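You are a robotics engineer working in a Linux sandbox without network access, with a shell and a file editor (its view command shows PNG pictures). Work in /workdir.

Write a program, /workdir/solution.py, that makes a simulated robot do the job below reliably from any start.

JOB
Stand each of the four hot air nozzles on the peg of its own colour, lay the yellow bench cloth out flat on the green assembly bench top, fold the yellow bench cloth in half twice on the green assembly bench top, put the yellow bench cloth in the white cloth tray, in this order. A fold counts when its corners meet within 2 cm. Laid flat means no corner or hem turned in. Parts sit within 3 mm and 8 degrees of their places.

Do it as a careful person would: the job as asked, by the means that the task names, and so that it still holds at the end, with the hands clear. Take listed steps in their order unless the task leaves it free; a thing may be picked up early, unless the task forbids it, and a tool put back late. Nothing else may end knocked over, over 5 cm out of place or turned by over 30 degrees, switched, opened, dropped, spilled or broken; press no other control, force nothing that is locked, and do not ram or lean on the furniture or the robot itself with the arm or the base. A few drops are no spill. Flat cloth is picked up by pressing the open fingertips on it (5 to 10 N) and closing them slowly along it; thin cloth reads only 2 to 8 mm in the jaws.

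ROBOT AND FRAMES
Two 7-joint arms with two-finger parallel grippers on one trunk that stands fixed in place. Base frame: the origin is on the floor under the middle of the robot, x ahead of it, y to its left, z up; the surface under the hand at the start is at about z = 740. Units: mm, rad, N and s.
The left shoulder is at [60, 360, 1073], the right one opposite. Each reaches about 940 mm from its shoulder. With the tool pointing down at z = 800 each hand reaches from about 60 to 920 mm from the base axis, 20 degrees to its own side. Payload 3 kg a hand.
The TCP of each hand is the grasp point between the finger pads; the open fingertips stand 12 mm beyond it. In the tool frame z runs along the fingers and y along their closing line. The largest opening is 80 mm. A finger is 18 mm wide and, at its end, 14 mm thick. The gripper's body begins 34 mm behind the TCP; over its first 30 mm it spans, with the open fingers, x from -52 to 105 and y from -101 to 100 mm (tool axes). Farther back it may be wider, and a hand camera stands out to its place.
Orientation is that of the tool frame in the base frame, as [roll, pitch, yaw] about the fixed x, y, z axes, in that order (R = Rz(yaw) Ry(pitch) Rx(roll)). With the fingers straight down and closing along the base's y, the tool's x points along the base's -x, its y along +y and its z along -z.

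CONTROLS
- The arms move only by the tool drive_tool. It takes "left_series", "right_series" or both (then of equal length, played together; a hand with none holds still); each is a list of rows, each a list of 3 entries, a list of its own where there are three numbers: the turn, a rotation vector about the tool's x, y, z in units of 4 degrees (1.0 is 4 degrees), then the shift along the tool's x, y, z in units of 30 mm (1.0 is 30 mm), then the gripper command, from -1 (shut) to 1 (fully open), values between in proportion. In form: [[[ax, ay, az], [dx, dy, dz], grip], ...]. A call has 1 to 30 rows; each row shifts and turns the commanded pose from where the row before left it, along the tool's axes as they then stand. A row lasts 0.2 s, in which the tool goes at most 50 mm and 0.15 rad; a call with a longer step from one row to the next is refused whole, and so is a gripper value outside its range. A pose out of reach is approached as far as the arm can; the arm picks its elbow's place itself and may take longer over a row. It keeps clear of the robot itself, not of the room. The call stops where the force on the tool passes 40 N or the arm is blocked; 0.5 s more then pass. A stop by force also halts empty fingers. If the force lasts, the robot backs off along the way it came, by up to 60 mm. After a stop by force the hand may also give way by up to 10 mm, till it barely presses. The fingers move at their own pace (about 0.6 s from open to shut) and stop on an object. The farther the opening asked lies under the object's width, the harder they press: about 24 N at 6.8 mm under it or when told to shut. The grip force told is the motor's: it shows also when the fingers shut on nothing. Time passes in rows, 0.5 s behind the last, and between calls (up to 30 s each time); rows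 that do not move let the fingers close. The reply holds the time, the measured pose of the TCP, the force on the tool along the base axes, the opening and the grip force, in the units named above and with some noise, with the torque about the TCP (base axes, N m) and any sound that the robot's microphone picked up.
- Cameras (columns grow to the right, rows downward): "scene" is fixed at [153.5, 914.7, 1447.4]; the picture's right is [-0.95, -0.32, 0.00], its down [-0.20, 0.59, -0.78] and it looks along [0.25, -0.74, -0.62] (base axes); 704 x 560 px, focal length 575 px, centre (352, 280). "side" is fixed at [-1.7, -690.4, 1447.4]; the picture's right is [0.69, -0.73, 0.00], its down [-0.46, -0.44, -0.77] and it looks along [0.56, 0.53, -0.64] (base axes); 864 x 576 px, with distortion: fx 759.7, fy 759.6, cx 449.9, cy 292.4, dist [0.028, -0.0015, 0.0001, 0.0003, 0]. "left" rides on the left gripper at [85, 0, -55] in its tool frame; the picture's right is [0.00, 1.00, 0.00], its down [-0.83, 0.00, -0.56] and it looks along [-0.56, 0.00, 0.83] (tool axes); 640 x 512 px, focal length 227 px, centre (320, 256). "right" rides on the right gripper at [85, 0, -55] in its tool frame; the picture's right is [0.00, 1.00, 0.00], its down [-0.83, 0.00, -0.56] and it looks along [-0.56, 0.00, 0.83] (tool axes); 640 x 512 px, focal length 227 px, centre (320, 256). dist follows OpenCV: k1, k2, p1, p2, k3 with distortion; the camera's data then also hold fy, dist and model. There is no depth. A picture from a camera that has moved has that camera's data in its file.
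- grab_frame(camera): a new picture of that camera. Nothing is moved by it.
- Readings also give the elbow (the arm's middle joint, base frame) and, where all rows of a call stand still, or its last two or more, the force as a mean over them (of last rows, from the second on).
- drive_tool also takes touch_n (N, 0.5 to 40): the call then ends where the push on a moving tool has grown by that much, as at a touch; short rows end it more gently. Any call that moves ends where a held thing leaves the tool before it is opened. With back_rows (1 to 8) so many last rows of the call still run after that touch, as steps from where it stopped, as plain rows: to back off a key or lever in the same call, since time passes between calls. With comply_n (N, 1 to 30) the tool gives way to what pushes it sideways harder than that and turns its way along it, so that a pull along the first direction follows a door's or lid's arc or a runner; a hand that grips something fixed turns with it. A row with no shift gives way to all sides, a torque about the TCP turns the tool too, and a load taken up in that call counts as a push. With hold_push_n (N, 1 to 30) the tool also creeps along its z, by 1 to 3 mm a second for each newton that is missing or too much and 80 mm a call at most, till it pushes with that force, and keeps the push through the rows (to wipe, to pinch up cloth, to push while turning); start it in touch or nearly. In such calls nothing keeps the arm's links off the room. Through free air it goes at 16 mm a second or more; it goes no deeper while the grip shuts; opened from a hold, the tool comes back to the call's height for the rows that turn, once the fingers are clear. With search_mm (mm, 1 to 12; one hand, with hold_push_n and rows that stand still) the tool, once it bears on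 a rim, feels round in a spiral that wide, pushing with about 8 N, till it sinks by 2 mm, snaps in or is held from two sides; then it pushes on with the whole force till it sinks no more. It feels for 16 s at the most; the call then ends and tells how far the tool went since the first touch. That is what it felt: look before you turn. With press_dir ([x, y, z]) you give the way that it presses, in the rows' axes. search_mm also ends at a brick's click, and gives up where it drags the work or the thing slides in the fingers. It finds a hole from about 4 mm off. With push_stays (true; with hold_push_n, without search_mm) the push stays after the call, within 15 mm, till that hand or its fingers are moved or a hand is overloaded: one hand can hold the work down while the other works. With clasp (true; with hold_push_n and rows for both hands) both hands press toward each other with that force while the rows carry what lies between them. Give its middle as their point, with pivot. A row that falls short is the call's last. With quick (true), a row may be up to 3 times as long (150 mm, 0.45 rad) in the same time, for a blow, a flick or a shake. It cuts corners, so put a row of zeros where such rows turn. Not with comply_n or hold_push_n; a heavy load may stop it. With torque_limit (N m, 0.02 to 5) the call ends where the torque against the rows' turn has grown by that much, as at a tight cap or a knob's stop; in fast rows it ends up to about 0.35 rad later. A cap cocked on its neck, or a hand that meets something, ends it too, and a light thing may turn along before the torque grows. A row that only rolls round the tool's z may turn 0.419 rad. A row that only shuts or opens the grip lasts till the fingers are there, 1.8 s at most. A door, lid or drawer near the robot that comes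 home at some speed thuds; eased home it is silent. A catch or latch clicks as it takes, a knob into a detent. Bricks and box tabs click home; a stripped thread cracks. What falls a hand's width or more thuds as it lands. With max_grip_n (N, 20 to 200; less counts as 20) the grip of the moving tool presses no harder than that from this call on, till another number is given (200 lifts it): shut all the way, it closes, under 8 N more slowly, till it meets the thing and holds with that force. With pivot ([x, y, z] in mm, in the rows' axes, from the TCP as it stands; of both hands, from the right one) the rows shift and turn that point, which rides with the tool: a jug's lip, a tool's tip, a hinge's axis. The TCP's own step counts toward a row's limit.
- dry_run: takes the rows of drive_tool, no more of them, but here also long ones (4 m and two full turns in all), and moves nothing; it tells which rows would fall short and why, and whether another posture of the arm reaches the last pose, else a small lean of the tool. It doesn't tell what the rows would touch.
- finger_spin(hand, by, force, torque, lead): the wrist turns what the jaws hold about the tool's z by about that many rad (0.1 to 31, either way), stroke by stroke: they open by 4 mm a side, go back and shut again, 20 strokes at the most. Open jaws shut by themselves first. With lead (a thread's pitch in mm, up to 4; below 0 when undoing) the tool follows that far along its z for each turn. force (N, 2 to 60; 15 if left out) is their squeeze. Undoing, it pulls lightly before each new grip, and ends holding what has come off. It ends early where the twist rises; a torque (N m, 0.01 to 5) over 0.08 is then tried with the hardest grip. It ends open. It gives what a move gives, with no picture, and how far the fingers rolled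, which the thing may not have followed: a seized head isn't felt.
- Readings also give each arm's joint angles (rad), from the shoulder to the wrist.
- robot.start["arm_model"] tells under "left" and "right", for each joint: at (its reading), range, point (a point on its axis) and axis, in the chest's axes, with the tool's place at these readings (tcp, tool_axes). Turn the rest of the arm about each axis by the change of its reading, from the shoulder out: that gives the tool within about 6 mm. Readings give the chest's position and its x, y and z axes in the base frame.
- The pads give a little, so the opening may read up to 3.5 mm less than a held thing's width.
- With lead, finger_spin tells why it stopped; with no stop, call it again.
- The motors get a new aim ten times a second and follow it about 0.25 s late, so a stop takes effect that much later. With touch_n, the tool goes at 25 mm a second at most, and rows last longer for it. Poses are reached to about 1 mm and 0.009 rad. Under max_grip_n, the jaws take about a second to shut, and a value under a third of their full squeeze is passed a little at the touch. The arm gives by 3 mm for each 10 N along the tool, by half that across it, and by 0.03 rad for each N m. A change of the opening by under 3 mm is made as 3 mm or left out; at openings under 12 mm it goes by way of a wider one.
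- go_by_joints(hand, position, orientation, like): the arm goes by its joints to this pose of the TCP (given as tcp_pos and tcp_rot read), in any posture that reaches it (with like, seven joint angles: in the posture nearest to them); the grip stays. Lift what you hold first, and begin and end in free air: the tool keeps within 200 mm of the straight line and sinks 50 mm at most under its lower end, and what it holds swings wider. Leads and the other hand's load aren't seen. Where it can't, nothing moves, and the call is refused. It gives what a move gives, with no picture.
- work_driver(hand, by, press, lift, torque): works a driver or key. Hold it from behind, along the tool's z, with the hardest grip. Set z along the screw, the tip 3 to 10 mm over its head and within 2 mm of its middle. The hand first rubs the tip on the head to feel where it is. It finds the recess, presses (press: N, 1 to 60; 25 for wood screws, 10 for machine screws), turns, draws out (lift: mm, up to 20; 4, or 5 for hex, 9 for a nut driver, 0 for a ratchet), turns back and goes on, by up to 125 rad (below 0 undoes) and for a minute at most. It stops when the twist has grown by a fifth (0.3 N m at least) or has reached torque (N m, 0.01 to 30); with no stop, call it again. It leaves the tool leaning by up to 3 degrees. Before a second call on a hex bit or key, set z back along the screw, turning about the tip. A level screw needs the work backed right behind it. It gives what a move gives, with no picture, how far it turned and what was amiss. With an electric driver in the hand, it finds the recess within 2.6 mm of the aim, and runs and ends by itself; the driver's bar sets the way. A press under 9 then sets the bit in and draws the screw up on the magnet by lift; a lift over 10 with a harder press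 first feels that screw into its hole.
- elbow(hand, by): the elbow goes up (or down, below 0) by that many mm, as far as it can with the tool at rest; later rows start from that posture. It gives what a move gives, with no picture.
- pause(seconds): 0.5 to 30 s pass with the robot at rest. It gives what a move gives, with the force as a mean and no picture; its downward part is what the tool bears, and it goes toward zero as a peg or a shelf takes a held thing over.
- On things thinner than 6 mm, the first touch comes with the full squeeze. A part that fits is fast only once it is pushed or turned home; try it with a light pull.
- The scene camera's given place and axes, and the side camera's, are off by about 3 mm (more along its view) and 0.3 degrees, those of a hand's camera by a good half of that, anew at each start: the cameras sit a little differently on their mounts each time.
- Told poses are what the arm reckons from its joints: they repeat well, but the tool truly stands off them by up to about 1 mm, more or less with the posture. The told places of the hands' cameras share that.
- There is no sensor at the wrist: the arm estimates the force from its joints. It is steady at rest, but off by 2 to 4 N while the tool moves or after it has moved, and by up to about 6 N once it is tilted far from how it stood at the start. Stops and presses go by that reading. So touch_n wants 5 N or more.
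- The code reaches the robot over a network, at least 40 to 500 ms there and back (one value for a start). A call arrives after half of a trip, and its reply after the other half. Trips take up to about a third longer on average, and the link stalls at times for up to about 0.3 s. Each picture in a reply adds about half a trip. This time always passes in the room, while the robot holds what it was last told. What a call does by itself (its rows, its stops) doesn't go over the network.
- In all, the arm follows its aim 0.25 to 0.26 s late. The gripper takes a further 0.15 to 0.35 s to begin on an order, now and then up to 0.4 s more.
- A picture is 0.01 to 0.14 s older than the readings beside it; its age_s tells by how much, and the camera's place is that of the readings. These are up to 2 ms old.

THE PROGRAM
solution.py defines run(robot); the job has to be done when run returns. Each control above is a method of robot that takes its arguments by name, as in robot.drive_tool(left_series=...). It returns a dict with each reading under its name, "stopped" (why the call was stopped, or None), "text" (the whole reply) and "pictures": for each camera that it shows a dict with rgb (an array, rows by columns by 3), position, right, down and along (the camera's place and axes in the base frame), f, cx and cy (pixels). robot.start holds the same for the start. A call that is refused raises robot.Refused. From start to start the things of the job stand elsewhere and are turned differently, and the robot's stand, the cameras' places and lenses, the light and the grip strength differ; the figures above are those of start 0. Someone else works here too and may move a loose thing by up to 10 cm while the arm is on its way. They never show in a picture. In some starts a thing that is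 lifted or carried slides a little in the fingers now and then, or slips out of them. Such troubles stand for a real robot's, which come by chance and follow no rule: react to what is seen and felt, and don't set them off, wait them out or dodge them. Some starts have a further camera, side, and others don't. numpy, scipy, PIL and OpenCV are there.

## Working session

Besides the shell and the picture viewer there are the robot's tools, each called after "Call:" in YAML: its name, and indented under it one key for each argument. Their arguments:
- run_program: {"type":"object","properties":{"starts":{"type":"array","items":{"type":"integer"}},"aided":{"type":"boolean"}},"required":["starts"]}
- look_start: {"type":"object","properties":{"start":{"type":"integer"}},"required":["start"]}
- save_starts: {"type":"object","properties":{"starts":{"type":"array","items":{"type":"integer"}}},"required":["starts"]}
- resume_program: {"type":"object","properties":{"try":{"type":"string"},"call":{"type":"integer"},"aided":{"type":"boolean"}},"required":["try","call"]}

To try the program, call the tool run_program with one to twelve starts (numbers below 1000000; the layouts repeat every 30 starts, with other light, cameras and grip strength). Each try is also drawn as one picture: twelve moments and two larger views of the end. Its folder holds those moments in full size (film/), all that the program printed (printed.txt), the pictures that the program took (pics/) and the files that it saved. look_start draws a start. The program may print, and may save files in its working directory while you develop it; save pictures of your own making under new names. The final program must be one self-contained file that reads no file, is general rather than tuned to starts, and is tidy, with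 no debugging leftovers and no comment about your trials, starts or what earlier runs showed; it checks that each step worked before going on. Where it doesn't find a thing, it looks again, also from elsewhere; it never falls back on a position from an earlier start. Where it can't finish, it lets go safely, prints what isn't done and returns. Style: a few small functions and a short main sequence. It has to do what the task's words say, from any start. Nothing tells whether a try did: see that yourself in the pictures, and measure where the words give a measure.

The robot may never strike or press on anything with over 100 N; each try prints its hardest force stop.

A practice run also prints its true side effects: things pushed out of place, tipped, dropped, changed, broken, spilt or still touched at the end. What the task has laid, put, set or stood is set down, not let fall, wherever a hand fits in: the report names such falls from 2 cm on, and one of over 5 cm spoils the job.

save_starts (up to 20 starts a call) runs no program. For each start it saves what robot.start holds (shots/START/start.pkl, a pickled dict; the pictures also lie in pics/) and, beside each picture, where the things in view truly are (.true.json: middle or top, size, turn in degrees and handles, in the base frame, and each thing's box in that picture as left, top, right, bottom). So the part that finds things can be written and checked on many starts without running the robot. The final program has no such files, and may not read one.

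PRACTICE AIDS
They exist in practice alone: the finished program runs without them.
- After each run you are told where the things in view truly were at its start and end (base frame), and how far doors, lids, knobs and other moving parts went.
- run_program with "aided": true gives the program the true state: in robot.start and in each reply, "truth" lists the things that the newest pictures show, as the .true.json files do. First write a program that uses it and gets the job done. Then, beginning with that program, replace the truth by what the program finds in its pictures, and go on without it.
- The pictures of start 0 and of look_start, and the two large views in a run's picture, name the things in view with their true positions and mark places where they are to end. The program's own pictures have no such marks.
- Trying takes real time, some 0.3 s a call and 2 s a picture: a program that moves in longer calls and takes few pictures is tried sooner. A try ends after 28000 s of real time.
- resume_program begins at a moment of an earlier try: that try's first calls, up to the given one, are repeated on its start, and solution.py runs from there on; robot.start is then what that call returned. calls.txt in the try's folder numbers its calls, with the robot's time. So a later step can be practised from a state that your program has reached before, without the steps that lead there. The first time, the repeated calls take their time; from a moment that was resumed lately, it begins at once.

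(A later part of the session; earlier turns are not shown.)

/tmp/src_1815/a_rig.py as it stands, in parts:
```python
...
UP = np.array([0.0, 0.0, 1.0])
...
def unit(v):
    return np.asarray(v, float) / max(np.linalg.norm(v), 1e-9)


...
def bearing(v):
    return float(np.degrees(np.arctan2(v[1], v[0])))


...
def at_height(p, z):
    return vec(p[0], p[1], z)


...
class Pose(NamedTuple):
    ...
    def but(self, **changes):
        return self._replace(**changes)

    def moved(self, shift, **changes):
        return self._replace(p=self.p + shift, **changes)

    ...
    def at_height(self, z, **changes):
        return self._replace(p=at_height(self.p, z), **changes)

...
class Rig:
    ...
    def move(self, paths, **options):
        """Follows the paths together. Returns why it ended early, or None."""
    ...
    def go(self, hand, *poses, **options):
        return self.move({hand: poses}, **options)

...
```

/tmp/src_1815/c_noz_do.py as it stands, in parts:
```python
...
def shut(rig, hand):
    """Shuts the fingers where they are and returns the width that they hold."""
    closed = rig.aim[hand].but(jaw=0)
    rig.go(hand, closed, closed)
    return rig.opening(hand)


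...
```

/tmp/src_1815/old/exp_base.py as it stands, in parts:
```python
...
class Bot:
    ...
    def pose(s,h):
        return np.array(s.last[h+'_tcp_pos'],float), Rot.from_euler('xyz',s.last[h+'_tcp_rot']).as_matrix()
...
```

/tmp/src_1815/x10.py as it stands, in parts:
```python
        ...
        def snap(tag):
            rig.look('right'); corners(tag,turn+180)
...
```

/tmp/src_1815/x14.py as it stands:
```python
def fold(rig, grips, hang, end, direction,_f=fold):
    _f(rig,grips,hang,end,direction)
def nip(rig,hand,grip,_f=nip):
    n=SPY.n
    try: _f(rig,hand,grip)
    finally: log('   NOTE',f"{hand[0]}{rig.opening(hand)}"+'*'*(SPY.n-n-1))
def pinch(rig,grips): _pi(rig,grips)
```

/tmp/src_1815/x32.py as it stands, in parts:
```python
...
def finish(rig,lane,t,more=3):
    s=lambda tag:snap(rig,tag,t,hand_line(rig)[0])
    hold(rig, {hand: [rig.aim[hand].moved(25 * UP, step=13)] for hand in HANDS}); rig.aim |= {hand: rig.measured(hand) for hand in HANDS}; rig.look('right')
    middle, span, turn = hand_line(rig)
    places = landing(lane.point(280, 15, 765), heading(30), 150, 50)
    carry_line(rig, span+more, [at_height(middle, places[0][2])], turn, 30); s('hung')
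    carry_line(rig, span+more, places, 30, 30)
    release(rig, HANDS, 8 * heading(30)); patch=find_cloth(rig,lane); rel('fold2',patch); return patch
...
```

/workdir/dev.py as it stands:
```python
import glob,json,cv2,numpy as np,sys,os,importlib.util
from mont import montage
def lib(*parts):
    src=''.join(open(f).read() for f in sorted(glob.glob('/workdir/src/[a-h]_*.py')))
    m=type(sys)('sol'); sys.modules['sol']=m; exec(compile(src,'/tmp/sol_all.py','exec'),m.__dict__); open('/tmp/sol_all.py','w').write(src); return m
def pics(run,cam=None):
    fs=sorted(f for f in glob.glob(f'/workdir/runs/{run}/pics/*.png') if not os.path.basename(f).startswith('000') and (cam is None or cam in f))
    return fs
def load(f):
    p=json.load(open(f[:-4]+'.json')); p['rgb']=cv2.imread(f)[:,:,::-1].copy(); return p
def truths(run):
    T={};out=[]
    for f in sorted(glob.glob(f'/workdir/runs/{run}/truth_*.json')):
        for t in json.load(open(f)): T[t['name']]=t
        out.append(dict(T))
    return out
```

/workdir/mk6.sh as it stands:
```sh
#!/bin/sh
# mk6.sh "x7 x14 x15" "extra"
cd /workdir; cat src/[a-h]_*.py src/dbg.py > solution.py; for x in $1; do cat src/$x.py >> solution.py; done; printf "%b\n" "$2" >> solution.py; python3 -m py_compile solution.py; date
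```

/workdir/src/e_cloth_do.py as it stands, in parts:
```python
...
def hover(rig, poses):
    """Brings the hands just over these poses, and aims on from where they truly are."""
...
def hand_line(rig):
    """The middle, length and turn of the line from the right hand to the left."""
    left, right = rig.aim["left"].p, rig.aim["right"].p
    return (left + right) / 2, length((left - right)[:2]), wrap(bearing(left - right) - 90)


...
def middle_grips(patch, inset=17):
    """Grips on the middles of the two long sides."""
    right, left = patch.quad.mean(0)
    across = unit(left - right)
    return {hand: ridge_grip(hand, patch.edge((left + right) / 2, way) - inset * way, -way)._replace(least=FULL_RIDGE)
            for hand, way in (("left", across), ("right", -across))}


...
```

```bash
cd /workdir; cat src/d_cloth_see.py; cat src/dbg.py; cat src/x7.py; cat src/x46.py; cat src/x14.py
```

```text
# ---------------------------------------------------------------- finding the cloth and the tray

CLOTH_LONG, CLOTH_SHORT = 420.0, 300.0
TRAY_LONG, TRAY_SHORT, TRAY_RIM_Z, TRAY_FLOOR_Z = 285.0, 215.0, 770.0, 744.0
MAP_ORIGIN = vec(200, -450, BENCH_Z + 2)
MAP = MAP_ORIGIN + np.moveaxis(np.indices((850, 1100, 1))[..., 0], 0, -1)


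class Box(NamedTuple):
    long: float
    short: float
    turn: float


class Patch:
    """The cloth as it shows on the bench: its cells and its outline, both a millimetre apart."""

    def __init__(self, mask):
        columns, rows = cv2.findContours(mask.astype(np.uint8), cv2.RETR_EXTERNAL, cv2.CHAIN_APPROX_NONE)[0][0][:, 0].T
        outline = ndimage.gaussian_filter1d(MAP[rows, columns], 1.5, axis=0, mode="wrap")
        run = np.cumsum(np.linalg.norm(outline - np.roll(outline, 1, 0), axis=1))
        self.outline = outline[np.searchsorted(run, np.arange(run[-1]))]
        self.cells = MAP[mask]
        self.middle = self.cells.mean(0)
        self.share = len(self.cells) / (CLOTH_LONG * CLOTH_SHORT)

    @cached_property
    def box(self):
        """The smallest rectangle round the cloth, with the bearing of its long side."""
        _, (first, second), turn = cv2.minAreaRect(self.outline[:, :2].astype(np.float32))
        return Box(max(first, second), min(first, second), wrap(turn + 90 * (second > first), 0, 180))

    def extreme(self, direction):
        reach = self.outline @ direction
        return self.outline[reach > reach.max() - 1].mean(0)

    @cached_property
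    def quad(self):
        """The outermost places towards the box's four corners, as [near, far] by [right, left]."""
        return vec(*([self.extreme(heading(self.box.turn + angle)) for angle in end] for end in ((-135, 135), (-45, 45))))

    def bluntness(self, corner):
        """How far a corner lies inside the point where the two sides next to it would meet."""
        ways = [way * np.sign((corner - self.middle) @ way) for way in (heading(self.box.turn), heading(self.box.turn + 90))]
        reaches = [(self.edge(corner - 55 * one - 55 * other, one) - corner) @ one for one, other in (ways, ways[::-1])]
        return sum(reaches) / np.sqrt(2)

    def edge(self, start, direction):
        """Where a line from inside leaves the cloth."""
        offsets = self.outline - start
        ahead = offsets[(np.abs(np.cross(offsets, direction)[:, 2]) < 12) & (offsets @ direction > 0)] @ direction
        return start + ahead.sum() / max(len(ahead), 1) * direction

    def sharpest(self, index):
        """The index of the outline's most pointed place near this one."""
        before, here, after = (self.outline.take(index + np.arange(-12, 13) + shift, 0, mode="wrap") for shift in (-25, 0, 25))
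        return (index - 12 + np.linalg.norm(before + after - 2 * here, axis=1).argmax()) % len(self.outline)

    def legs(self, index):
        """The ways that the outline takes from its point of this index, forwards and backwards."""
        return [unit(np.subtract(*self.outline.take(index + way * np.array([50, 8]), 0, mode="wrap"))) for way in (1, -1)]

    def sides(self):
        """Each side's flaw as a straight, whole hem, its bearing from the middle, and its ends for the right and left hand."""
        (near_right, near_left), (far_right, far_left) = self.quad
        for direction, right, left in ((0, far_right, far_left), (180, near_right, near_left),
                                       (90, near_left, far_left), (-90, far_right, near_right)):
            gaps = np.linalg.norm(np.linspace(right, left, 20)[:, None] - self.outline, axis=-1).min(1)
            whole = CLOTH_LONG if direction % 180 else CLOTH_SHORT
            out = heading(self.box.turn + direction)
            ends = [end + 0.7 * np.clip(self.bluntness(end) - 3, 0, 20) * out for end in (right, left)]
            yield gaps.max() + abs(length(left - right) - (whole - 5)), direction, *ends

    def flaps(self):
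        """Where something may be turned in: the edge, the way out there and the flap's depth."""
        for turn, whole, count in ((self.box.turn, CLOTH_LONG, 2), (self.box.turn + 90, CLOTH_SHORT, 3)):
            way, offsets = heading(turn), self.cells @ heading(turn + 90)
            for offset in np.linspace(offsets.min() + 32, offsets.max() - 32, count):
                strip = self.cells[np.abs(offsets - offset) < 1]
                first, last = strip[np.argsort(strip @ way)[[0, -1]]]
                if length(last - first) < whole - 15:
                    yield from ((first, -way, 26), (last, way, 26))
        yield from self.ears()

    def ears(self):
        for corner, angle in zip(self.quad.reshape(4, 3), (-135, 135, -45, 45)):
            if 7 < self.bluntness(corner) < 50:
                yield corner, heading(self.box.turn + angle), max(self.bluntness(corner), 18)

    def is_flat(self):
        taut = self.box.long > CLOTH_LONG - 2 and all(flaw < 13 for flaw, *_ in self.sides())
        return taut and self.is_folded(0) and not any(self.flaps())

    def is_folded(self, folds):
        """Whether the outline is that of the cloth lying flat after so many folds, with nothing turned in or astray."""
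        long, short = (CLOTH_LONG, CLOTH_SHORT, CLOTH_LONG / 2, CLOTH_SHORT / 2)[folds:folds + 2]
        lengths = np.linalg.norm(self.quad[1] - self.quad[0], axis=-1)
        widths = np.linalg.norm(self.quad[:, 1] - self.quad[:, 0], axis=-1)
        full = lengths.min() > long - 15 and widths.min() > short - 15 and self.share > 0.965 / 2 ** folds
        return full and self.box.long < long + 18 and self.box.short < short + (15, 13, 14)[folds]


def cloth_patch(view):
    """The largest patch of cloth in the view, or None."""
    mask = view.sample(view.cloth.astype(np.float32), MAP) > 0.5
    count, labels, stats, _ = cv2.connectedComponentsWithStats(mask.astype(np.uint8))
    areas = stats[1:, cv2.CC_STAT_AREA]
    return Patch(labels == 1 + areas.argmax()) if count > 1 and areas.max() > 3000 else None


class Tray(NamedTuple):
    """The tray's middle and the bearing of its long side."""
    x: float
    y: float
    turn: float

    def point(self, x, y, z):
        return vec(self.x, self.y, z) + x * heading(self.turn) + y * heading(self.turn + 90)

    def holds(self, patch):
        """Whether the cloth lies inside the rim and still has the size that two folds gave it."""
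        offsets = (patch.outline - self.point(0, 0, 0)) @ vec(heading(self.turn), heading(self.turn + 90)).T
        inside = (np.abs(offsets) < (TRAY_LONG / 2 + 4, TRAY_SHORT / 2 + 4)).all()
        return inside and patch.share > 0.235 and patch.box.long < CLOTH_LONG / 2 + 20 and patch.box.short < CLOTH_SHORT / 2 + 16

    def rim(self, margin=0.0):
        """Places all round the rim, so far outside it."""
        corners = vec([1, 1], [1, -1], [-1, -1], [-1, 1], [1, 1]) * (TRAY_LONG / 2 + margin, TRAY_SHORT / 2 + margin)
        local = np.concatenate([np.linspace(a, b, 24, endpoint=False) for a, b in zip(corners, corners[1:])])
        return vec(self.x, self.y, TRAY_RIM_Z) + local @ vec(heading(self.turn), heading(self.turn + 90))


def fit_tray(view):
    """The tray, if the view shows a white rim of its size with darker or coloured things outside."""
    red, green, blue = np.moveaxis(view.logs, -1, 0)
    level = np.median(red[view.bench]) if view.bench.any() else np.inf
    white = np.clip(np.minimum.reduce([red - level - 0.35, red - green + 0.13, blue - green + 0.35]) / 0.1, -1, 1)

    def score(guesses, margins=(4, 12)):
        rims = vec(*([Tray(*guess).rim(sign * margin) for sign in (-1, 1) for margin in margins] for guess in guesses))
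        inside, outside = np.split(view.sample(white, rims), 2, axis=1)
        return (inside - outside).mean((1, 2)) / 2

    _, _, stats, middles = cv2.connectedComponentsWithStats((white > 0).astype(np.uint8))
    places = view.on_level(middles[1:][stats[1:, cv2.CC_STAT_AREA] > 3000], TRAY_RIM_Z)
    guesses = [(x + dx, y + dy, turn) for x, y, _ in places for dx, dy in product((-30, 0, 30), repeat=2) for turn in range(-90, 90, 15)]
    if not guesses:
        return None
    rough, _ = climb(lambda g: score(g, (8, 20, 35)), vec(*guesses), vec(20, 20, 8), -np.inf, np.inf)
    best, match = climb(score, rough[None], vec(8, 8, 3), -np.inf, np.inf)
    return Tray(best[0], best[1], wrap(best[2], 0, 180)) if match > 0.55 else None


# ---- development only
import time, pickle, json, traceback
T0=time.time(); LOG=open('log.txt','w'); SPY=None
def log(*a): print(*a,file=LOG,flush=True)
def why(t):
    if not t: return ''
    for k,v in (('changed by as much','TOUCH'),('left the tool','LEFT-TOOL'),('passed its limit','FORCE-STOP'),('it sank','SANK')):
        if k in t: return v+t[10:18]
    return t[:120]
def short(x):
    if isinstance(x,np.ndarray): return str(np.round(x,2 if abs(x).max()<1.01 else 1).tolist()) if x.size<=24 else f'arr{x.shape}'
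    if isinstance(x,(float,np.floating)): return f'{x:.1f}'
    if isinstance(x,dict): return '{'+', '.join(f'{k}:{short(v)}' for k,v in x.items())+'}'
    if isinstance(x,(list,tuple)): return (type(x).__name__ if hasattr(x,'_fields') else '')+'('+', '.join(map(short,x))+')'
    if isinstance(x,(str,int,bool,np.bool_,np.integer,type(None))): return str(x)
    return type(x).__name__
def trace(*names):
    for n in names:
        def wrapf(f,n=n):
            def g(*a,**k):
                r=f(*a,**k); log(f'   > {n}',*[short(x) for x in a if isinstance(x,str)],'=',short(r)[:600]); return r
            return g
        globals()[n]=wrapf(globals()[n])
def where(): return ' < '.join(f'{f.name}:{f.lineno}' for f in traceback.extract_tb(__import__('sys').exc_info()[2])[::-1] if f.name not in('g','run'))
class Spy:
    cloth_on=False; noz_on=False
    def __init__(s,robot):
        global SPY; SPY=s
        s.r=robot; s.Refused=robot.Refused; s.start=robot.start; s.truth={}; s.n=0
        if 'left_tcp_pos' not in s.start: s.start=robot.pause(seconds=0.5)
        s.last=s.start; s.note(robot.start)
    def note(s,rep):
        for t in rep.get('truth') or []: s.truth[t['name']]=t
    def __getattr__(s,name):
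        f=getattr(s.r,name)
        def call(**kw):
            rep=f(**kw); s.n+=1; s.note(rep)
            if name=='grab_frame':
                tr=rep.get('truth') or []
                log(f"[{time.time()-T0:4.0f}] #{s.n} pic {kw['camera']}",*[f"cloth {np.array(t['own_corners']).astype(int).tolist()} {t['lies_open']}" for t in tr if 'own_corners' in t and s.cloth_on],*[f"{t['name'][:3]} {np.array(t['centre']).astype(int).tolist()} t{t['tilt']}" for t in tr if t['name'].endswith('nozzle') and s.noz_on])
                if tr: json.dump(tr,open(f'truth_{s.n:03d}.json','w'))
            elif name=='dry_run':
                if 'every row is in reach' not in rep: log(f"#{s.n} dry:",rep['text'][:200].replace('\n',' '))
            else:
                s.last=rep
                hands=[h for h in HANDS if h+'_series' in kw or kw.get('hand')==h] or HANDS
                ex={k:v for k,v in rep.items() if k not in('stopped','text','t','truth','pictures','stops so far') and not k.startswith(('stopped in','left_','right_','chest','left joints','right joints'))}
                log(f"[{time.time()-T0:4.0f}] #{s.n} t={rep['t']} {name[:5]} {why(rep.get('stopped'))}",*[f"|{h[0]} {rep[h+'_tcp_pos']} F{rep[h+'_force']} o{rep[h+'_opening']} q{np.round(rep[h+'_joint angles'],1).tolist()}" for h in hands],ex or '')
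            return rep
        return call
import sys
def announce(*names):
    for n in names:
        def wrapf(f,n=n):
            def g(*a,**k):
                log(f"STEP {n} t={SPY.last['t']} #{SPY.n}",*[short(x) for x in a if isinstance(x,(str,int,float))]); return f(*a,**k)
            return g
        globals()[n]=wrapf(globals()[n])
def meet():
    t=SPY.truth.get('yellow bench cloth')
    if not t or 'own_corners' not in t: return ''
    c=np.array(t['own_corners']); d=np.linalg.norm(c[:,None]-c,axis=-1)[np.triu_indices(4,1)]
    return 'meet '+str(np.sort(d).round().astype(int).tolist())
_fc,_pd=find_cloth,put_down
def find_cloth(rig,lane):
    SPY.cloth_on=True; SPY.noz_on=False
    p=_fc(rig,lane)
    log('   SEE box',short(np.array(p.box)),'mid',short(p.middle[:2]),'area',len(p.cells),'blunt','/'.join(str(round(p.bluntness(c))) for c in p.quad.reshape(4,3)),'flaw','/'.join(str(round(s[0])) for s in p.sides()),'L',short(np.linalg.norm(p.quad[1]-p.quad[0],axis=-1)),'W',short(np.linalg.norm(p.quad[:,1]-p.quad[:,0],axis=-1)),[i for i in range(3) if p.is_folded(i)],'FLAT'*int(p.is_flat()),meet(),SPY.truth.get('yellow bench cloth',{}).get('lies_open'))
    if SPY.last['t']>CAP: raise Trouble('cap')
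    return p
def put_down(*a):
    if sys.exc_info()[0]: log('SLIPPED',where())
    return _pd(*a)
trace('find_rack','find_nozzle','look_closely','best_grasp','lower_until_touch','put_aside')
announce('rack_nozzles','put_cloth_away','take_diagonal','take_short_hem','spread','sweep_open','smooth','fold_once','fold_again','stow','withdraw')
_fl=find_lane
def find_lane(rig,site):
    l=_fl(rig,site); log('   NOTE lane',short(l[:3])); return l
_tt=take_tip
def take_tip(rig,*a):
    h=_tt(rig,*a); log('   NOTE',h[0]+str(round(hand_line(rig)[1]) if rig.holds(OTHER[h]) else '')); return h
_pi=pinch
def pinch(rig,grips,*a):
    try: _pi(rig,grips,*a)
    finally: log('   NOTE','p'+'+'.join(f"{g.pose.jaw:.0f}:{rig.opening(h):.0f}" for h,g in grips.items()))
CAP=9999; NOZ=True
_rn=rack_nozzles
def rack_nozzles(rig,site): return _rn(rig,site) if NOZ else site
final_run=run
def run(robot):
    spy=Spy(robot); spy.noz_on=True
    try: final_run(spy)
    except Exception: log(traceback.format_exc()); print(traceback.format_exc()[-400:])
def corners(rig,tag,t,m,cam='right'):
    rig.robot.grab_frame(camera=cam); T=SPY.truth.get('yellow bench cloth')
    if not T: return
    c=np.array(T['own_corners']); c=c[ORDER[0]] if ORDER else c
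    log('   NOTE',tag+str(((c-at_height(m,740))@vec(heading(t),heading(t+90),UP).T).round().astype(int).tolist()).replace(', ',','))
ORDER=[]
def seen_edge(rig,place,inward,_f=seen_edge):
    r=_f(rig,place,inward); log('   NOTE',f"e{(r-place)@inward:.1f}"); return r
def take_lower_hem(rig,grips,_f=take_lower_hem):
    T=SPY.truth.get('yellow bench cloth')
    if T:
        c=np.array(T['own_corners']); i=np.argsort(c@heading(30)); a,b=(pr[np.argsort(c[pr,2])] for pr in (i[2:],i[:2]))
        ORDER[:]=[[a[1],a[0],b[0],b[1]]]; m=(grips['left'].pose.p+grips['right'].pose.p)/2
        log('   NOTE','f1'+str(((c[ORDER[0]]-at_height(m,740))@vec(heading(30),heading(120),UP).T).round().astype(int).tolist()).replace(', ',','))
    _f(rig,grips)
def slope_once(rig,_f=slope_once):
    _f(rig); m,_,t=hand_line(rig); corners(rig,'hung',t,m)
def stroke(rig,place,shift,_f=stroke):
    corners(rig,'landed',30,place); _f(rig,place,shift); corners(rig,'stroked',30,place)
def lay_flat(rig,lane,patch,_f=lay_flat):
    LAID.append(1)
    if len(LAID)>MAXF: raise Trouble('enough')
    return _f(rig,lane,patch)
LAID=[]; MAXF=2
def nip(rig,hand,grip,_f=nip):
    n=SPY.n
    try: _f(rig,hand,grip)
    finally: log('   NOTE',f"{hand[0]}{rig.opening(hand)}"+'*'*(SPY.n-n-1))
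def pinch(rig,*a): _pi(rig,*a)
```

```bash
cd /workdir; grep -n "max_grip" src/[a-f]_*.py; cp -r src /tmp/src_1910; cat > src/x47.py <<'EOF'
def towfold(rig,lane,patch,inset=12,jaw=46,lj=46,push=8,lift=12,lead=5,v=15,n=4,more=3,fin=True,first=0):
    l=middle_grips(patch,12)['left'].pose.but(jaw=lj); r=middle_grips(patch,inset)['right'].pose.but(jaw=jaw); way=unit(l.p-r.p); t=bearing(way)-90; m=(l.p+r.p)/2
    s=lambda tag:snap(rig,tag,t,m)
    hover(rig,{'left':l,'right':r}); rig.move({'left':[l.at_height(760,step=8)],'right':[r.at_height(760,step=8)]},touch_n=12)
    rig.go('right',*[rig.aim['right']]*5,hold_push_n=push); zr=rig.aim['right']; print('z',zr.p[2],rig.reading['right_force']); shut(rig,'left')
    rig.go('left',rig.aim['left'].moved(lift*UP-lift**2/380*way,step=13)); s('left')
    a,b=rig.aim['left'],rig.aim['right']
    rig.move({'left':[a.moved((v*min(i+1,n)+lead*min(1,(i+1)/2))*way) for i in range(n+1)],'right':[b.moved(v*min(i+1,n)*way,jaw=0 if i>=first else jaw) for i in range(n+1)]})
    print(rig.reading['left_force'],rig.reading['right_force'],hand_line(rig)[1],rig.reading['stopped']); s('got')
    rig.go('right',rig.aim['right'].moved(lift*UP,step=13))
    return finish(rig,lane,t,more-lead)
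EOF
rm -rf lock/*; ./mk6.sh "x7 x14 x21 x32 x47" "V=[(towfold,{})]"
```

```text
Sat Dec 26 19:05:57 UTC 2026
```

Call:
resume_program:
  try: "088_start3"
  call: 94
  aided: true

```text
start 3: the program ran to its end; ended at 259 s after 18 calls; force stops 0; side effects: none; picture: runs/139_start3/film.png
truly, at the start (base frame, mm): fine nozzle middle [532.0, -395.0, 769.0], turned 90.0 degrees; small nozzle middle [430.0, -433.0, 751.0], turned 159.0 degrees; medium nozzle middle [526.0, -256.0, 769.0], turned -178.0 degrees; wide nozzle middle [398.0, -306.0, 752.0], turned 128.0 degrees; yellow bench cloth middle [518.0, 77.0, 763.0], its own corners [[576.0, 89.0, 741.0], [587.0, 11.0, 757.0], [440.0, 18.0, 742.0], [519.0, 198.0, 741.0]], 16% lying open; green assembly bench top top [700.0, 60.0, 740.0], turned -90.0 degrees; white cloth tray top [596.0, 397.0, 744.0], turned 88.0 degrees; nozzle rack middle [585.0, -300.0, 760.0], turned -90.0 degrees; nozzle panel middle [535.0, -300.0, 744.0], turned -90.0 degrees; cloth tray middle [596.0, 397.0, 755.0], turned -92.0 degrees
truly, at the end (base frame, mm): fine nozzle middle [532.0, -395.0, 769.0], turned 90.0 degrees; small nozzle middle [430.0, -433.0, 751.0], turned 159.0 degrees; medium nozzle middle [526.0, -256.0, 769.0], turned -178.0 degrees; wide nozzle middle [398.0, -306.0, 752.0], turned 128.0 degrees; yellow bench cloth middle [578.0, 53.0, 749.0], its own corners [[503.0, -26.0, 741.0], [536.0, 13.0, 743.0], [596.0, -81.0, 741.0], [590.0, -79.0, 746.0]], 30% lying open; green assembly bench top top [700.0, 60.0, 740.0], turned -90.0 degrees; white cloth tray top [596.0, 397.0, 744.0], turned 88.0 degrees; nozzle panel middle [535.0, -300.0, 744.0], turned -90.0 degrees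; nozzle rack middle [585.0, -300.0, 760.0], turned -90.0 degrees
towfold {}
z 755.1 [-2.0, -0.5, 7.6]
left [[-147,-89,1],[150,-90,3],[150,-93,8],[-144,-92,3]] 3.0 45.9
[1.4, -2.3, -0.2] [0.6, 0.2, 5.1] 190.722871589485 None
got [[-128,-41,1],[140,-35,4],[134,-40,7],[-122,-45,3]] 3.0 2.4
hung [[-11,-43,1],[66,-3,2],[4,-95,44],[-3,-94,48]] 3.0 2.4
fold2 [237. 201. -64.] [[-40,39,1],[7,59,3],[19,-51,1],[14,-47,6]] meet [8, 51, 102, 107, 108, 112]
```

```bash
cd /workdir; cat pf.py; ls runs/139_start3/pics; cat runs/139_start3/log.txt | cut -c1-260; CAM=right COLS=2 python3 pf.py 139_start3 4 150,450,170,470 3
```

```text
# python3 pf.py RUNS n [y0,y1,x0,x1] scale : last n right-camera pictures of each run, cropped
from dev import *
I=[];L=[];n=int(sys.argv[2]); y0,y1,x0,x1=eval(sys.argv[3]) if len(sys.argv)>3 else (200,440,230,410); sc=float(sys.argv[4]) if len(sys.argv)>4 else 1.6
cam=os.environ.get('CAM','right')
for run in sys.argv[1].split(','):
    run=os.path.basename(glob.glob(f'runs/{run}*')[0])
    for f in [f for f in pics(run) if cam in os.path.basename(f)][-n:]:
        im=cv2.imread(f)[y0:y1,x0:x1].astype(np.float32); im=(255*(im/255)**0.6).astype(np.uint8)
        I.append(cv2.resize(im,None,fx=sc,fy=sc,interpolation=cv2.INTER_CUBIC)); L.append(run[:3]+' '+os.path.basename(f)[:5])
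montage(I,'view/a.png',int(os.environ.get('COLS',n)),labels=L)
124_left.json
124_left.png
130_right.json
130_right.png
133_right.json
133_right.png
136_right.json
136_right.png
138_right.json
138_right.png
144_left.json
144_left.png
[   4] #1 t=234.5 drive  |l [500.8, 124.4, 780.3] F[-0.7, -1.6, 1.1] o45.6 q[0.5, 0.4, -0.0, 2.4, 0.0, 0.3, -0.6] |r [591.9, -37.8, 780.6] F[0.4, 1.9, 1.0] o45.9 q[0.3, 0.7, 0.3, 1.9, -0.3, 0.6, -1.3] 
[   7] #2 t=235.9 drive  |l [500.6, 124.0, 759.4] F[0.1, -1.0, 2.1] o45.6 q[0.5, 0.5, -0.0, 2.4, 0.0, 0.3, -0.6] |r [594.9, -37.0, 759.7] F[0.2, 1.0, 0.5] o45.9 q[0.3, 0.8, 0.3, 1.9, -0.3, 0.6, -1.3] 
[  11] #3 t=237.4 drive  |r [595.7, -36.7, 755.1] F[-2.0, -0.5, 7.6] o45.9 q[0.3, 0.8, 0.3, 1.9, -0.4, 0.6, -1.3] 
[  22] #4 t=241.0 drive  |l [501.5, 123.8, 754.7] F[-0.1, -1.6, 8.3] o3.0 q[0.5, 0.5, -0.0, 2.3, 0.0, 0.3, -0.6] 
[  25] #5 t=241.8 drive  |l [500.8, 123.7, 764.2] F[0.7, -1.7, -0.4] o3.0 q[0.5, 0.5, -0.0, 2.4, 0.0, 0.3, -0.6] 
[  28] #6 pic right cloth [[465, -108, 741], [722, 41, 743], [724, 39, 748], [470, -109, 743]] 0.49
[  34] #7 t=243.7 drive  |l [467.7, 179.3, 764.1] F[1.4, -2.3, -0.2] o3.0 q[0.4, 0.4, 0.0, 2.5, 0.0, 0.2, -0.6] |r [565.8, 15.9, 755.4] F[0.6, 0.2, 5.1] o2.4 q[0.4, 0.8, 0.3, 1.8, -0.4, 0.6, -1.2] 
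[  36] #8 pic right cloth [[458, -57, 741], [686, 84, 744], [683, 76, 747], [465, -57, 743]] 0.46
[  39] #9 t=244.6 drive  |r [564.9, 14.7, 763.5] F[0.1, 0.8, 0.9] o2.4 q[0.4, 0.8, 0.3, 1.9, -0.4, 0.6, -1.2] 
[  44] #10 t=245.5 drive  |l [468.3, 179.1, 789.1] F[-0.5, -0.6, -0.7] o3.0 q[0.4, 0.3, 0.0, 2.6, 0.0, 0.3, -0.6] |r [565.0, 14.5, 789.0] F[-0.3, 1.6, 1.6] o2.4 q[0.3, 0.7, 0.3, 1.9, -0.3, 0.6, -1.2] 
[  45] #11 pic right cloth [[455, -52, 741], [681, 85, 743], [676, 75, 747], [462, -52, 743]] 0.45
[  53] #12 t=247.2 drive  |l [468.9, 178.5, 932.5] F[-1.2, -1.6, -0.4] o3.0 q[0.4, -0.1, 0.0, 2.6, -0.0, 0.7, -0.6] |r [564.6, 15.7, 931.5] F[-0.3, 2.2, -0.2] o2.4 q[0.3, 0.4, 0.4, 1.9, -0.2, 0.9, -1.3] 
[  54] #13 pic right cloth [[529, 54, 741], [575, 128, 742], [568, 17, 784], [561, 14, 788]] 0.12
[  77] #14 t=251.7 drive  |l [603.1, 145.7, 765.4] F[-0.8, -0.6, 1.8] o3.0 q[0.3, 0.6, 0.0, 2.1, -0.0, 0.5, -0.6] |r [697.6, -18.5, 765.6] F[-0.4, 1.0, 0.6] o2.4 q[0.3, 1.0, 0.3, 1.4, -0.3, 0.8, -1.4] 
[  83] #15 t=253.6 drive  |l [610.4, 149.3, 865.2] F[-0.4, -1.5, 0.0] o40.0 q[0.3, 0.4, 0.1, 2.1, -0.0, 0.7, -0.6] |r [704.5, -14.8, 864.3] F[1.1, 1.8, -0.1] o40.5 q[0.3, 0.8, 0.3, 1.4, -0.3, 1.0, -1.5] 
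[  86] #16 t=256.8 drive  |r [468.6, -519.7, 1000.3] F[-0.1, 1.9, 0.7] o79.9 q[-0.4, -0.2, -0.0, 2.5, 0.0, 0.8, -1.9] 
[  88] #17 t=258.7 drive  |l [581.2, 47.6, 1100.0] F[0.0, 0.0, 1.0] o79.9 q[0.4, 0.2, 0.2, 1.7, -0.2, 1.3, -0.9] 
[  89] #18 pic left cloth [[503, -26, 741], [536, 13, 743], [596, -81, 741], [590, -79, 746]] 0.3
   SEE box [237.0, 201.4, -63.6] mid [589.2, 41.3] area 37719 blunt 14/12/13/0 flaw 154/166/212/231 L [229.7, 209.1] W [133.4, 146.1] []  meet [8, 51, 102, 107, 108, 112] 0.3
```

View /workdir/view/a.png

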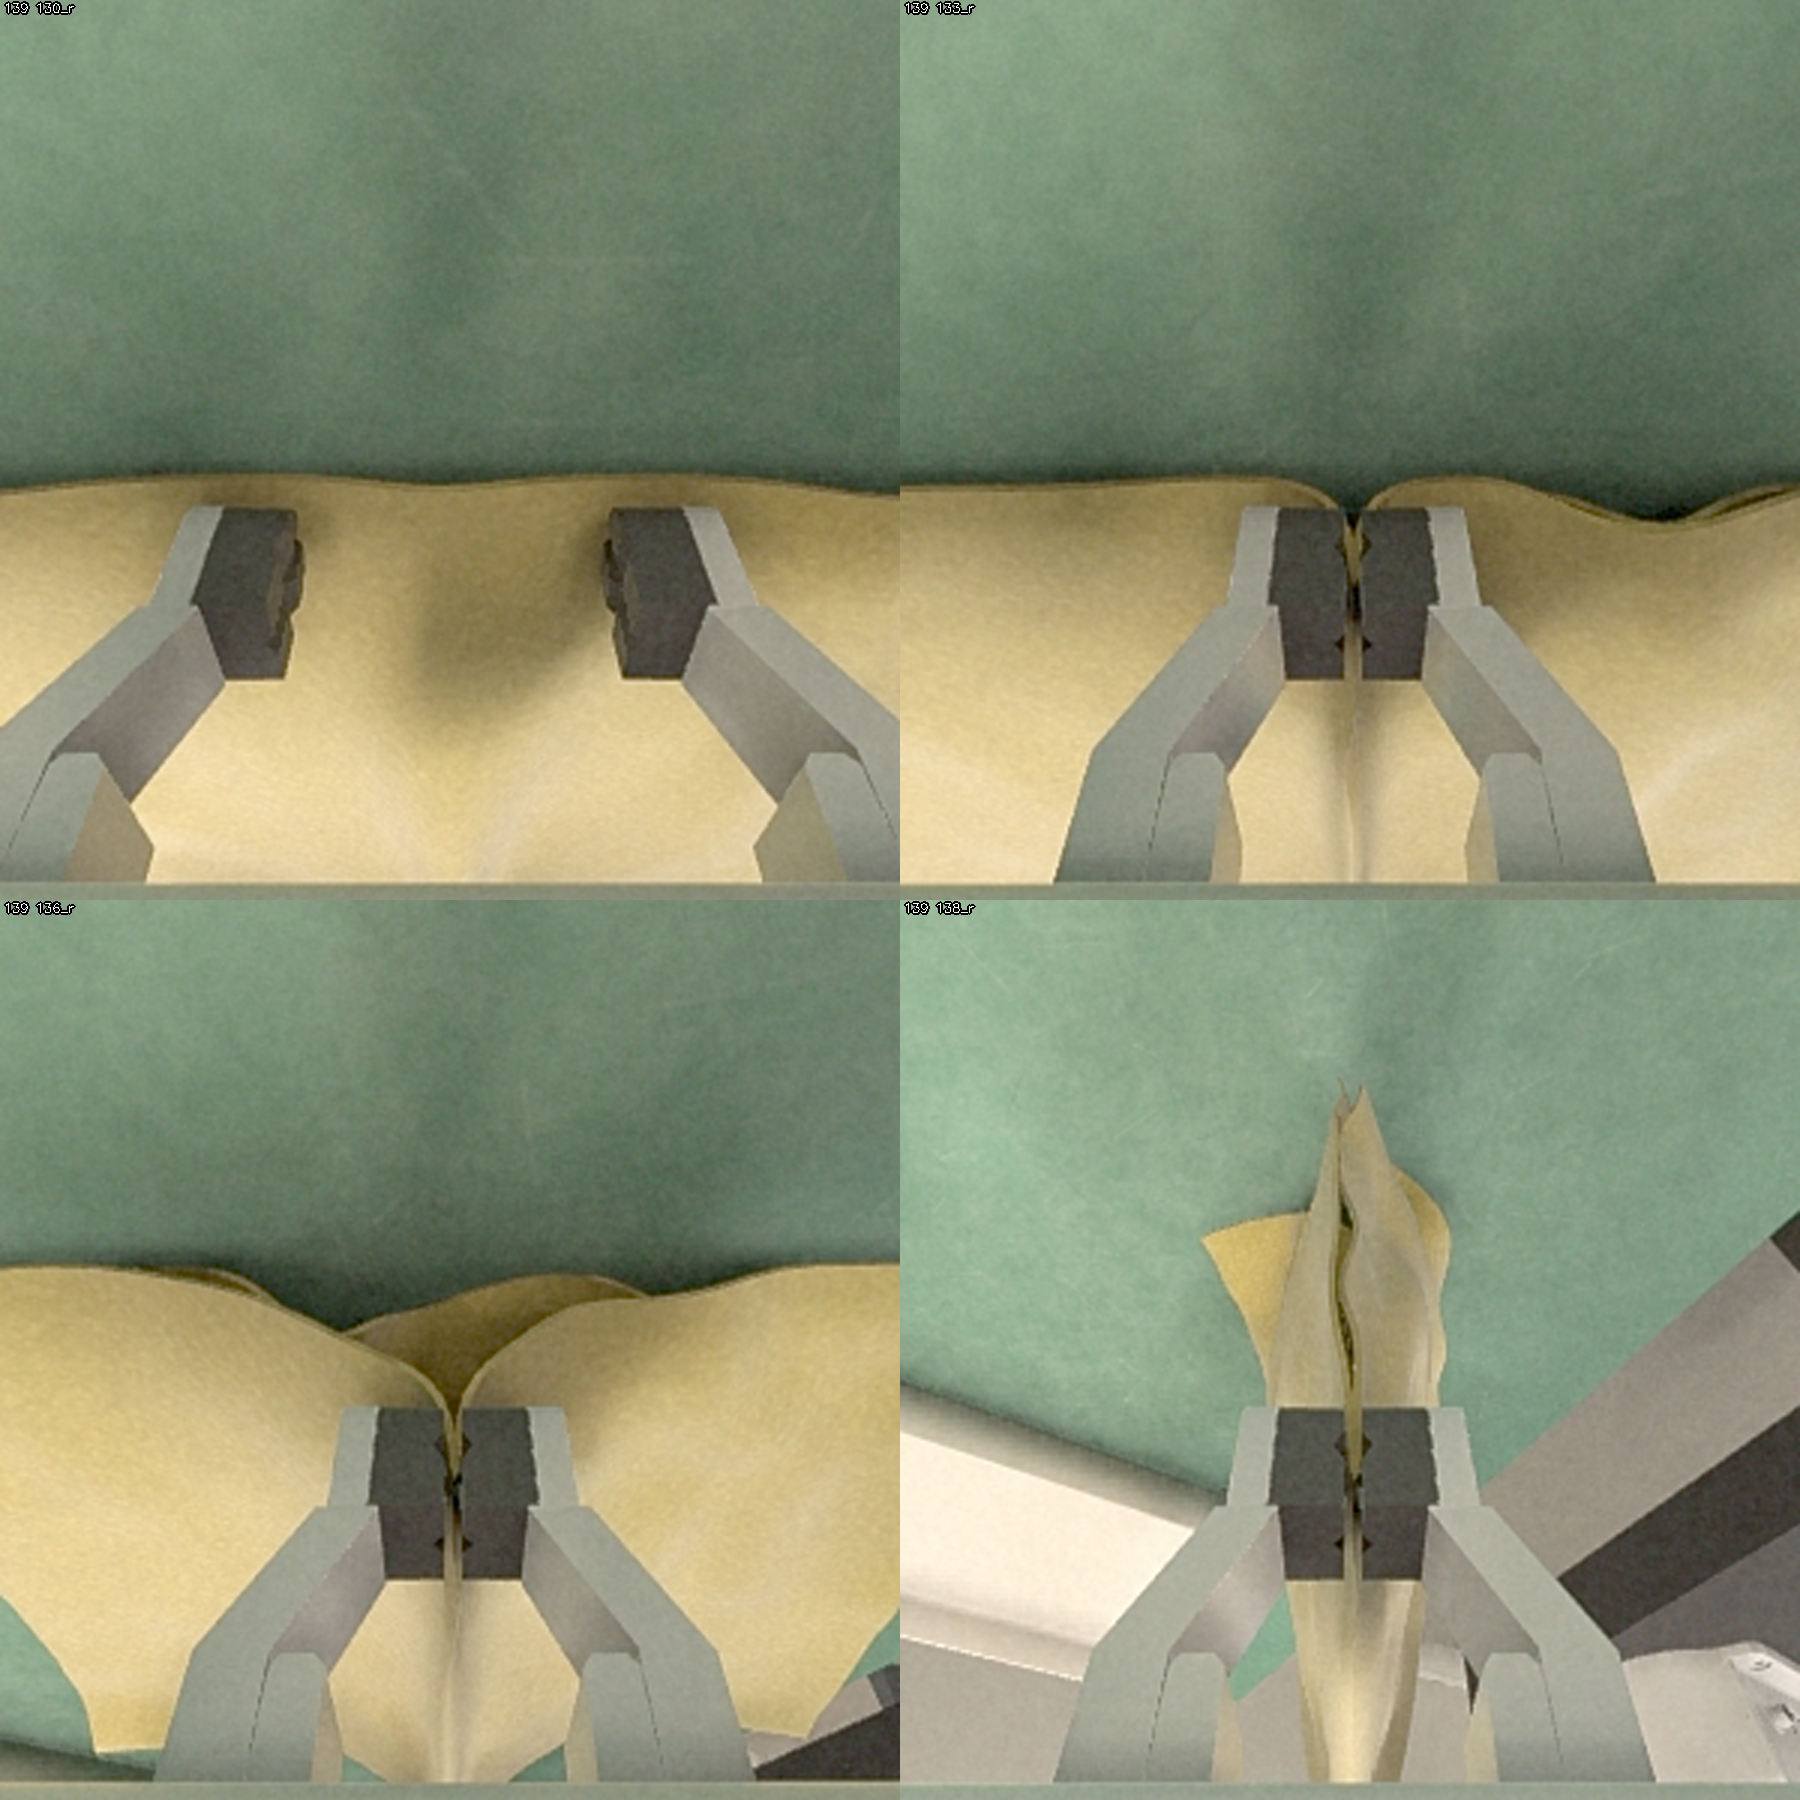

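```bash
cd /workdir; ls -t src/x*.py | head -30; grep -n "^def " src/x2[2-9].py src/x3*.py src/x4*.py | cut -c1-220; for r in runs/09[5-9]* runs/1[0-3]*; do echo "$(basename $r) $(head -1 $r/printed.txt | cut -c1-110) | $(grep -o 'meet.*' $r/printed.txt | tail -1)"; done
```

```text
src/x47.py
src/x46.py
src/x45.py
src/x7.py
src/x14.py
src/x44.py
src/x43.py
src/x42.py
src/x41.py
src/x40.py
src/x39.py
src/x38.py
src/x37.py
src/x36.py
src/x35.py
src/x34.py
src/x33.py
src/x32.py
src/x31.py
src/x30.py
src/x29.py
src/x21.py
src/x28.py
src/x27.py
src/x26.py
src/x24.py
src/x25.py
src/x23.py
src/x22.py
src/x19.py
src/x22.py:1:def pinch(rig, grips):
src/x23.py:1:def wipe(rig, hand, pin, start, end, jaw=0):
src/x23.py:10:def wipe_corner(rig,patch,corner):
src/x23.py:14:def spread(rig, lane, direction, span):
src/x23.py:22:def experiment(rig,lane,patch):
src/x24.py:1:def plough(rig, strokes):
src/x24.py:11:def experiment(rig,lane,patch):
src/x25.py:1:def dab(rig,hand,place,o,rows,back=0):
src/x25.py:5:def experiment(rig,lane,patch):
src/x26.py:1:def experiment(rig,lane,patch):
src/x27.py:2:def pinch2(rig,grips,stop,rise,rows,snapper):
src/x27.py:12:def fold2(rig,lane,patch,ahead=0,jaw=80,push=20,inset=8,z=790,x=290,way=W,drag=50,stop=18,rise=7,rows=6):
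src/x27.py:22:def experiment(rig,lane,patch):
src/x27.py:25:def rel(tag,patch):
src/x27.py:28:def stow_b(rig,lane,patch,off=0,drag=15,depth=34):
src/x27.py:37:def stow_c(rig,lane,patch,drag=10,depth=34):
src/x27.py:46:def experiment(rig,lane,patch):
src/x28.py:2:def film(rig,lane,patch,ahead=0,inset=4,jaw=80,push=20,stops=(52,27,0),first=0):
src/x28.py:17:def experiment(rig,lane,patch):
src/x29.py:2:def rel(tag,patch):
src/x29.py:5:def finish(rig,lane,t,span=None):
src/x29.py:12:def ridge(rig,lane,patch,first=815,jaw=38,inset=30,push=12,lin=10,fwd=14):
src/x29.py:22:def side(rig,lane,patch,depth=34,roll=1.5,push=14):
src/x29.py:29:def experiment(rig,lane,patch):
src/x29.py:31:def peel(rig,lane,patch,back=15,first=12,second=0,rise=5,lin=12,push=7):
src/x29.py:44:def knead(rig,lane,patch,inset=12,push=7,jaw=36,n=3,ahead=0):
src/x3.py:2:def see(rig,lane,z=1100,place=None):
src/x3.py:8:def run(robot):
src/x30.py:2:def rel(tag,patch):
src/x30.py:5:def kpinch(rig,grips,need,pushes,snapper=None,cam='right'):
src/x30.py:17:def fold2(rig,lane,patch,inset=12):
src/x30.py:25:def stow2(rig,lane,patch,inset=29,off=0,jaw=36,pushes=(7,5,10,14),need=5.5):
src/x30.py:36:def experiment(rig,lane,patch):
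src/x30.py:38:def epinch(rig,hand,grip,need,tries):
src/x30.py:46:def stow3(rig,lane,patch,depth=32,roll=2,off=0,tries=(7,7,12),need=3.3):
src/x30.py:57:def stow4(rig,lane,patch,depth=32,roll=2,tries=(7,7,12),need=3.3,lift=803):
src/x30.py:66:def experiment(rig,lane,patch):
src/x30.py:68:def stow5(rig,lane,patch,depth=32,roll=2,tries=(7,7,12),need=3.3,h=880,diag=False,full=False):
src/x31.py:1:def snapc(rig,tag,turn):
src/x31.py:5:def trailer(p0,f0,p1,f1,L=160,n=12):
src/x31.py:12:def stow6(rig,lane,patch,s=0,h=803,low=775,L=160,snaps=(4,8),step=25,slope=0.7,depth=32):
src/x32.py:2:def rel(tag,patch):
src/x32.py:5:def finish(rig,lane,t,more=3):
src/x32.py:13:def shut(rig,hand,push=7):
src/x32.py:15:def fold3(rig,lane,patch,mode='drag',first=14,back=16,second=3,tilt=0,push=7,jaw=36,more=3,pj=36):
src/x32.py:27:def experiment(rig,lane,patch):
src/x33.py:1:def seps(rig):
src/x33.py:5:def tipped(p,tilt):
src/x33.py:7:def probe(rig,lane,patch,kinds):
src/x34.py:1:def fold4(rig,lane,patch,first=2,back=15,tilt=15,jaw=36,j1=36,more=3,push=7,pre=0,ret=0):
src/x34.py:12:def fold5(rig,lane,patch,first=5,back=12,tilt=22,jaw=36,j1=36,more=3,push=7,rejaw=24,rez=757,inset=11,regrip=True):
src/x35.py:1:def edge_grip(hand, place, out, depth=22, roll=2):
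src/x35.py:5:def valley(rig,lane,patch,depth=22,roll=2,inset=18,push=10,arch=0.75,over=0,endz=762,sh=12,jaw=32,more=0):
src/x36.py:1:def slidefold(rig,lane,patch,inset=12,jaws=(36,33,30,26,20,0,0),v=-6,push=10,more=3,jaw=36):
src/x37.py:2:def corners(tag,t,m,rig):
src/x37.py:5:def on_lower_hem(rig,grip,_f=on_lower_hem):
src/x37.py:10:def nip(rig,hand,grip,_f=nip):
src/x37.py:16:def release(rig,hands,*a,_f=release,**k):
src/x37.py:19:def find_cloth(rig,lane,_f=find_cloth):
src/x37.py:24:def lay_flat(rig,lane,patch,_f=lay_flat):
src/x37.py:27:def fold_again(rig,lane,grips,_f=fold_again):
src/x38.py:1:def slowfold(rig,lane,patch,inset=8,jaw=72,lj=72,push=14,stops=(56,36,14),more=3,ahead=0,dj=3.2):
src/x39.py:1:def towfold(rig,lane,patch,inset=12,jaw=40,lj=40,push=10,lift=25,lead=6,v=5,jaws=(40,40,36.5,33,29,24,0,0),more=3,ahead=0):
src/x4.py:2:def trial(rig,hand,grip,slide,lift=60):
src/x4.py:15:def run(robot):
src/x40.py:1:def edge_pose(pose,place,tilt,**k):
src/x40.py:3:def tipof(pose): return pose.p+pose.axes@(9,0,12)
src/x40.py:4:def backfold(rig,lane,patch,g=5,back=14,tilt=22,jaw=38,lj=38,push=9,re=14,ret=12,more=3,ahead=0,p0=5):
src/x41.py:1:def walk(rig,lane,patch,n=4,jaw=40,stop=14,push=7,more=3,inset=12,ljaw=40,first=12):
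src/x42.py:1:def peel2(rig,lane,patch,d=98,D=25,b=7,tilt=28,jaw=40,more=-1,rise=6,over=0):
src/x43.py:1:def edged(e,place,tilt,z):
src/x43.py:3:def hem_at(rig,p,way):
src/x43.py:6:def peel3(rig,lane,patch,first=6,back=27,b=4,tilt=20,jaw=40,more=2,j2=14,deep=26,drag=19,dpush=5):
src/x44.py:1:def hem_at(rig,p,way,offs=(-27,27)):
src/x44.py:6:def peel4(rig,lane,patch,first=6,back=50,b=8,jaw=40,more=2,spring=7,over=4,j2=22):
src/x44.py:25:def peel5(rig,lane,patch,first=6,back=40,b=8,jaw=40,more=2,j2=14,deep=5,end=6,dpush=5):
src/x44.py:41:def peel6(rig,lane,patch,first=6,back=62,b=10,jaw=40,more=2,spring=5,over=3,j2=24,zr=764):
src/x44.py:62:def peel7(rig,lane,patch,first=4,back=36,b=7,jaw=40,more=0,slope=35):
src/x44.py:84:def peel8(rig,lane,patch,first=6,back=66,b=10,jaw=40,more=2,spring=3,over=8,j2=24,zr=772,zf=782):
src/x45.py:1:def real(rig,lane,patch,**k):
src/x46.py:1:def corners(rig,tag,t,m,cam='right'):
src/x46.py:7:def seen_edge(rig,place,inward,_f=seen_edge):
src/x46.py:9:def take_lower_hem(rig,grips,_f=take_lower_hem):
src/x46.py:16:def slope_once(rig,_f=slope_once):
src/x46.py:18:def stroke(rig,place,shift,_f=stroke):
src/x46.py:20:def lay_flat(rig,lane,patch,_f=lay_flat):
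src/x47.py:1:def towfold(rig,lane,patch,inset=12,jaw=46,lj=46,push=8,lift=12,lead=5,v=15,n=4,more=3,fin=True,first=0):
095_start16 stow3 {} | meet [21, 29, 94, 109, 112, 128]
096_start16 stow4 {} | meet [5, 9, 13, 14, 21, 22]
097_start16 stow5 {'h': 880} | meet [7, 8, 10, 15, 17, 21]
098_start16 stow5 {'full': True, 'diag': True} | meet [9, 9, 10, 22, 26, 27]
099_start16 stow6 {'s': 0} | meet [3, 6, 9, 9, 13, 18]
100_start16 stow6 {'s': 45} | meet [7, 8, 9, 13, 14, 20]
101_start16 stow6 {'s': 0, 'h': 840} | meet [3, 7, 8, 9, 11, 16]
102_start16 stow6 {'s': 0, 'h': 790} | meet [2, 9, 10, 12, 13, 21]
103_start16 stow6 {'s': -35, 'h': 815} | meet [2, 5, 6, 22, 24, 25]
104_start16 stow6 {'s': 20, 'h': 820, 'step': 12} | meet [6, 9, 12, 13, 16, 18]
105_start16 stow6 {'s': 8, 'h': 880, 'slope': 1.1} | meet [10, 10, 11, 17, 20, 26]
106_start16 stow6 {'s': 8, 'h': 840, 'depth': 24} | meet [4, 5, 5, 9, 9, 13]
107_start16 stow6 {'s': 8, 'h': 840, 'low': 765, 'step': 40} | meet [4, 11, 11, 12, 14, 15]
108_start16 stow6 {'s': 0, 'h': 830, 'depth': 19} | meet [4, 5, 5, 8, 10, 12]
109_start16 stow6 {'s': 0, 'h': 830, 'depth': 27} | meet [4, 5, 5, 8, 8, 11]
110_start16 stow6 {'s': 15, 'h': 830, 'depth': 22} | meet [4, 4, 6, 8, 9, 13]
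111_start36 Not done: folding the cloth and putting it in the tray (cap). | 
111_start40 Not done: folding the cloth and putting it in the tray (cap). | 
111_start42 Not done: folding the cloth and putting it in the tray (cap). | 
111_start54 Not done: folding the cloth and putting it in the tray (cap). | 
112_start3 fold3 {} | meet [7, 9, 10, 11, 12, 13]
113_start3 fold3 {'mode': 'pinch'} | meet [8, 138, 143, 144, 170, 170]
114_start3 probe {'kinds': [('p3', {}), ('rock', {'back': 10, 'rock': 15, 'inset': 3}), ('slow12', {'inset': 12, 'slow':  | 
115_start3 fold4 {} | meet [9, 11, 15, 19, 19, 22]
116_start3 fold5 {} | meet [6, 138, 142, 153, 172, 174]
117_start3 fold5 {'regrip': False, 'back': 9, 'first': 6, 'tilt': 25} | meet [9, 135, 148, 156, 166, 169]
118_start3 valley {} | meet [6, 24, 27, 184, 185, 201]
119_start3 slidefold {} | meet [10, 88, 95, 99, 175, 182]
120_start20 Not done: folding the cloth and putting it in the tray (cap). | 
120_start22 Not done: folding the cloth and putting it in the tray (cap). | 
120_start3 Not done: folding the cloth and putting it in the tray (cap). | 
120_start7 Not done: folding the cloth and putting it in the tray (cap). | 
121_start3 slowfold {} | meet [9, 9, 15, 36, 40, 48]
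122_start3 towfold {} | meet [10, 130, 131, 139, 200, 208]
123_start3 backfold {} | meet [10, 88, 95, 109, 191, 196]
124_start3 walk {} | meet [15, 23, 81, 94, 95, 108]
125_start3 peel2 {} | meet [7, 14, 14, 20, 20, 27]
126_start3 peel3 {} | 
127_start3 peel3 {} | meet [30, 141, 161, 190, 211, 228]
128_start3 peel4 {} | 
129_start3 peel5 {} | meet [22, 102, 125, 146, 200, 216]
130_start3 peel5 {'j2': 36, 'deep': 0, 'end': 4} | meet [28, 104, 115, 132, 175, 198]
131_start3 peel6 {} | 
132_start3 peel7 {} | meet [9, 11, 14, 21, 22, 25]
133_start3 peel8 {} | 
134_start3 real {} | 
135_start3 real {} | 
136_start3 real {} | meet [8, 14, 15, 17, 18, 21]
137_start3 real {} | meet [4, 6, 8, 9, 11, 11]
138_start16 The job is done. | 
138_start27 Not done: folding the cloth and putting it in the tray (cap). | 
138_start29 Not done: folding the cloth and putting it in the tray (cap). | 
138_start4 The job is done. | 
139_start3 towfold {} | meet [8, 51, 102, 107, 108, 112]
```

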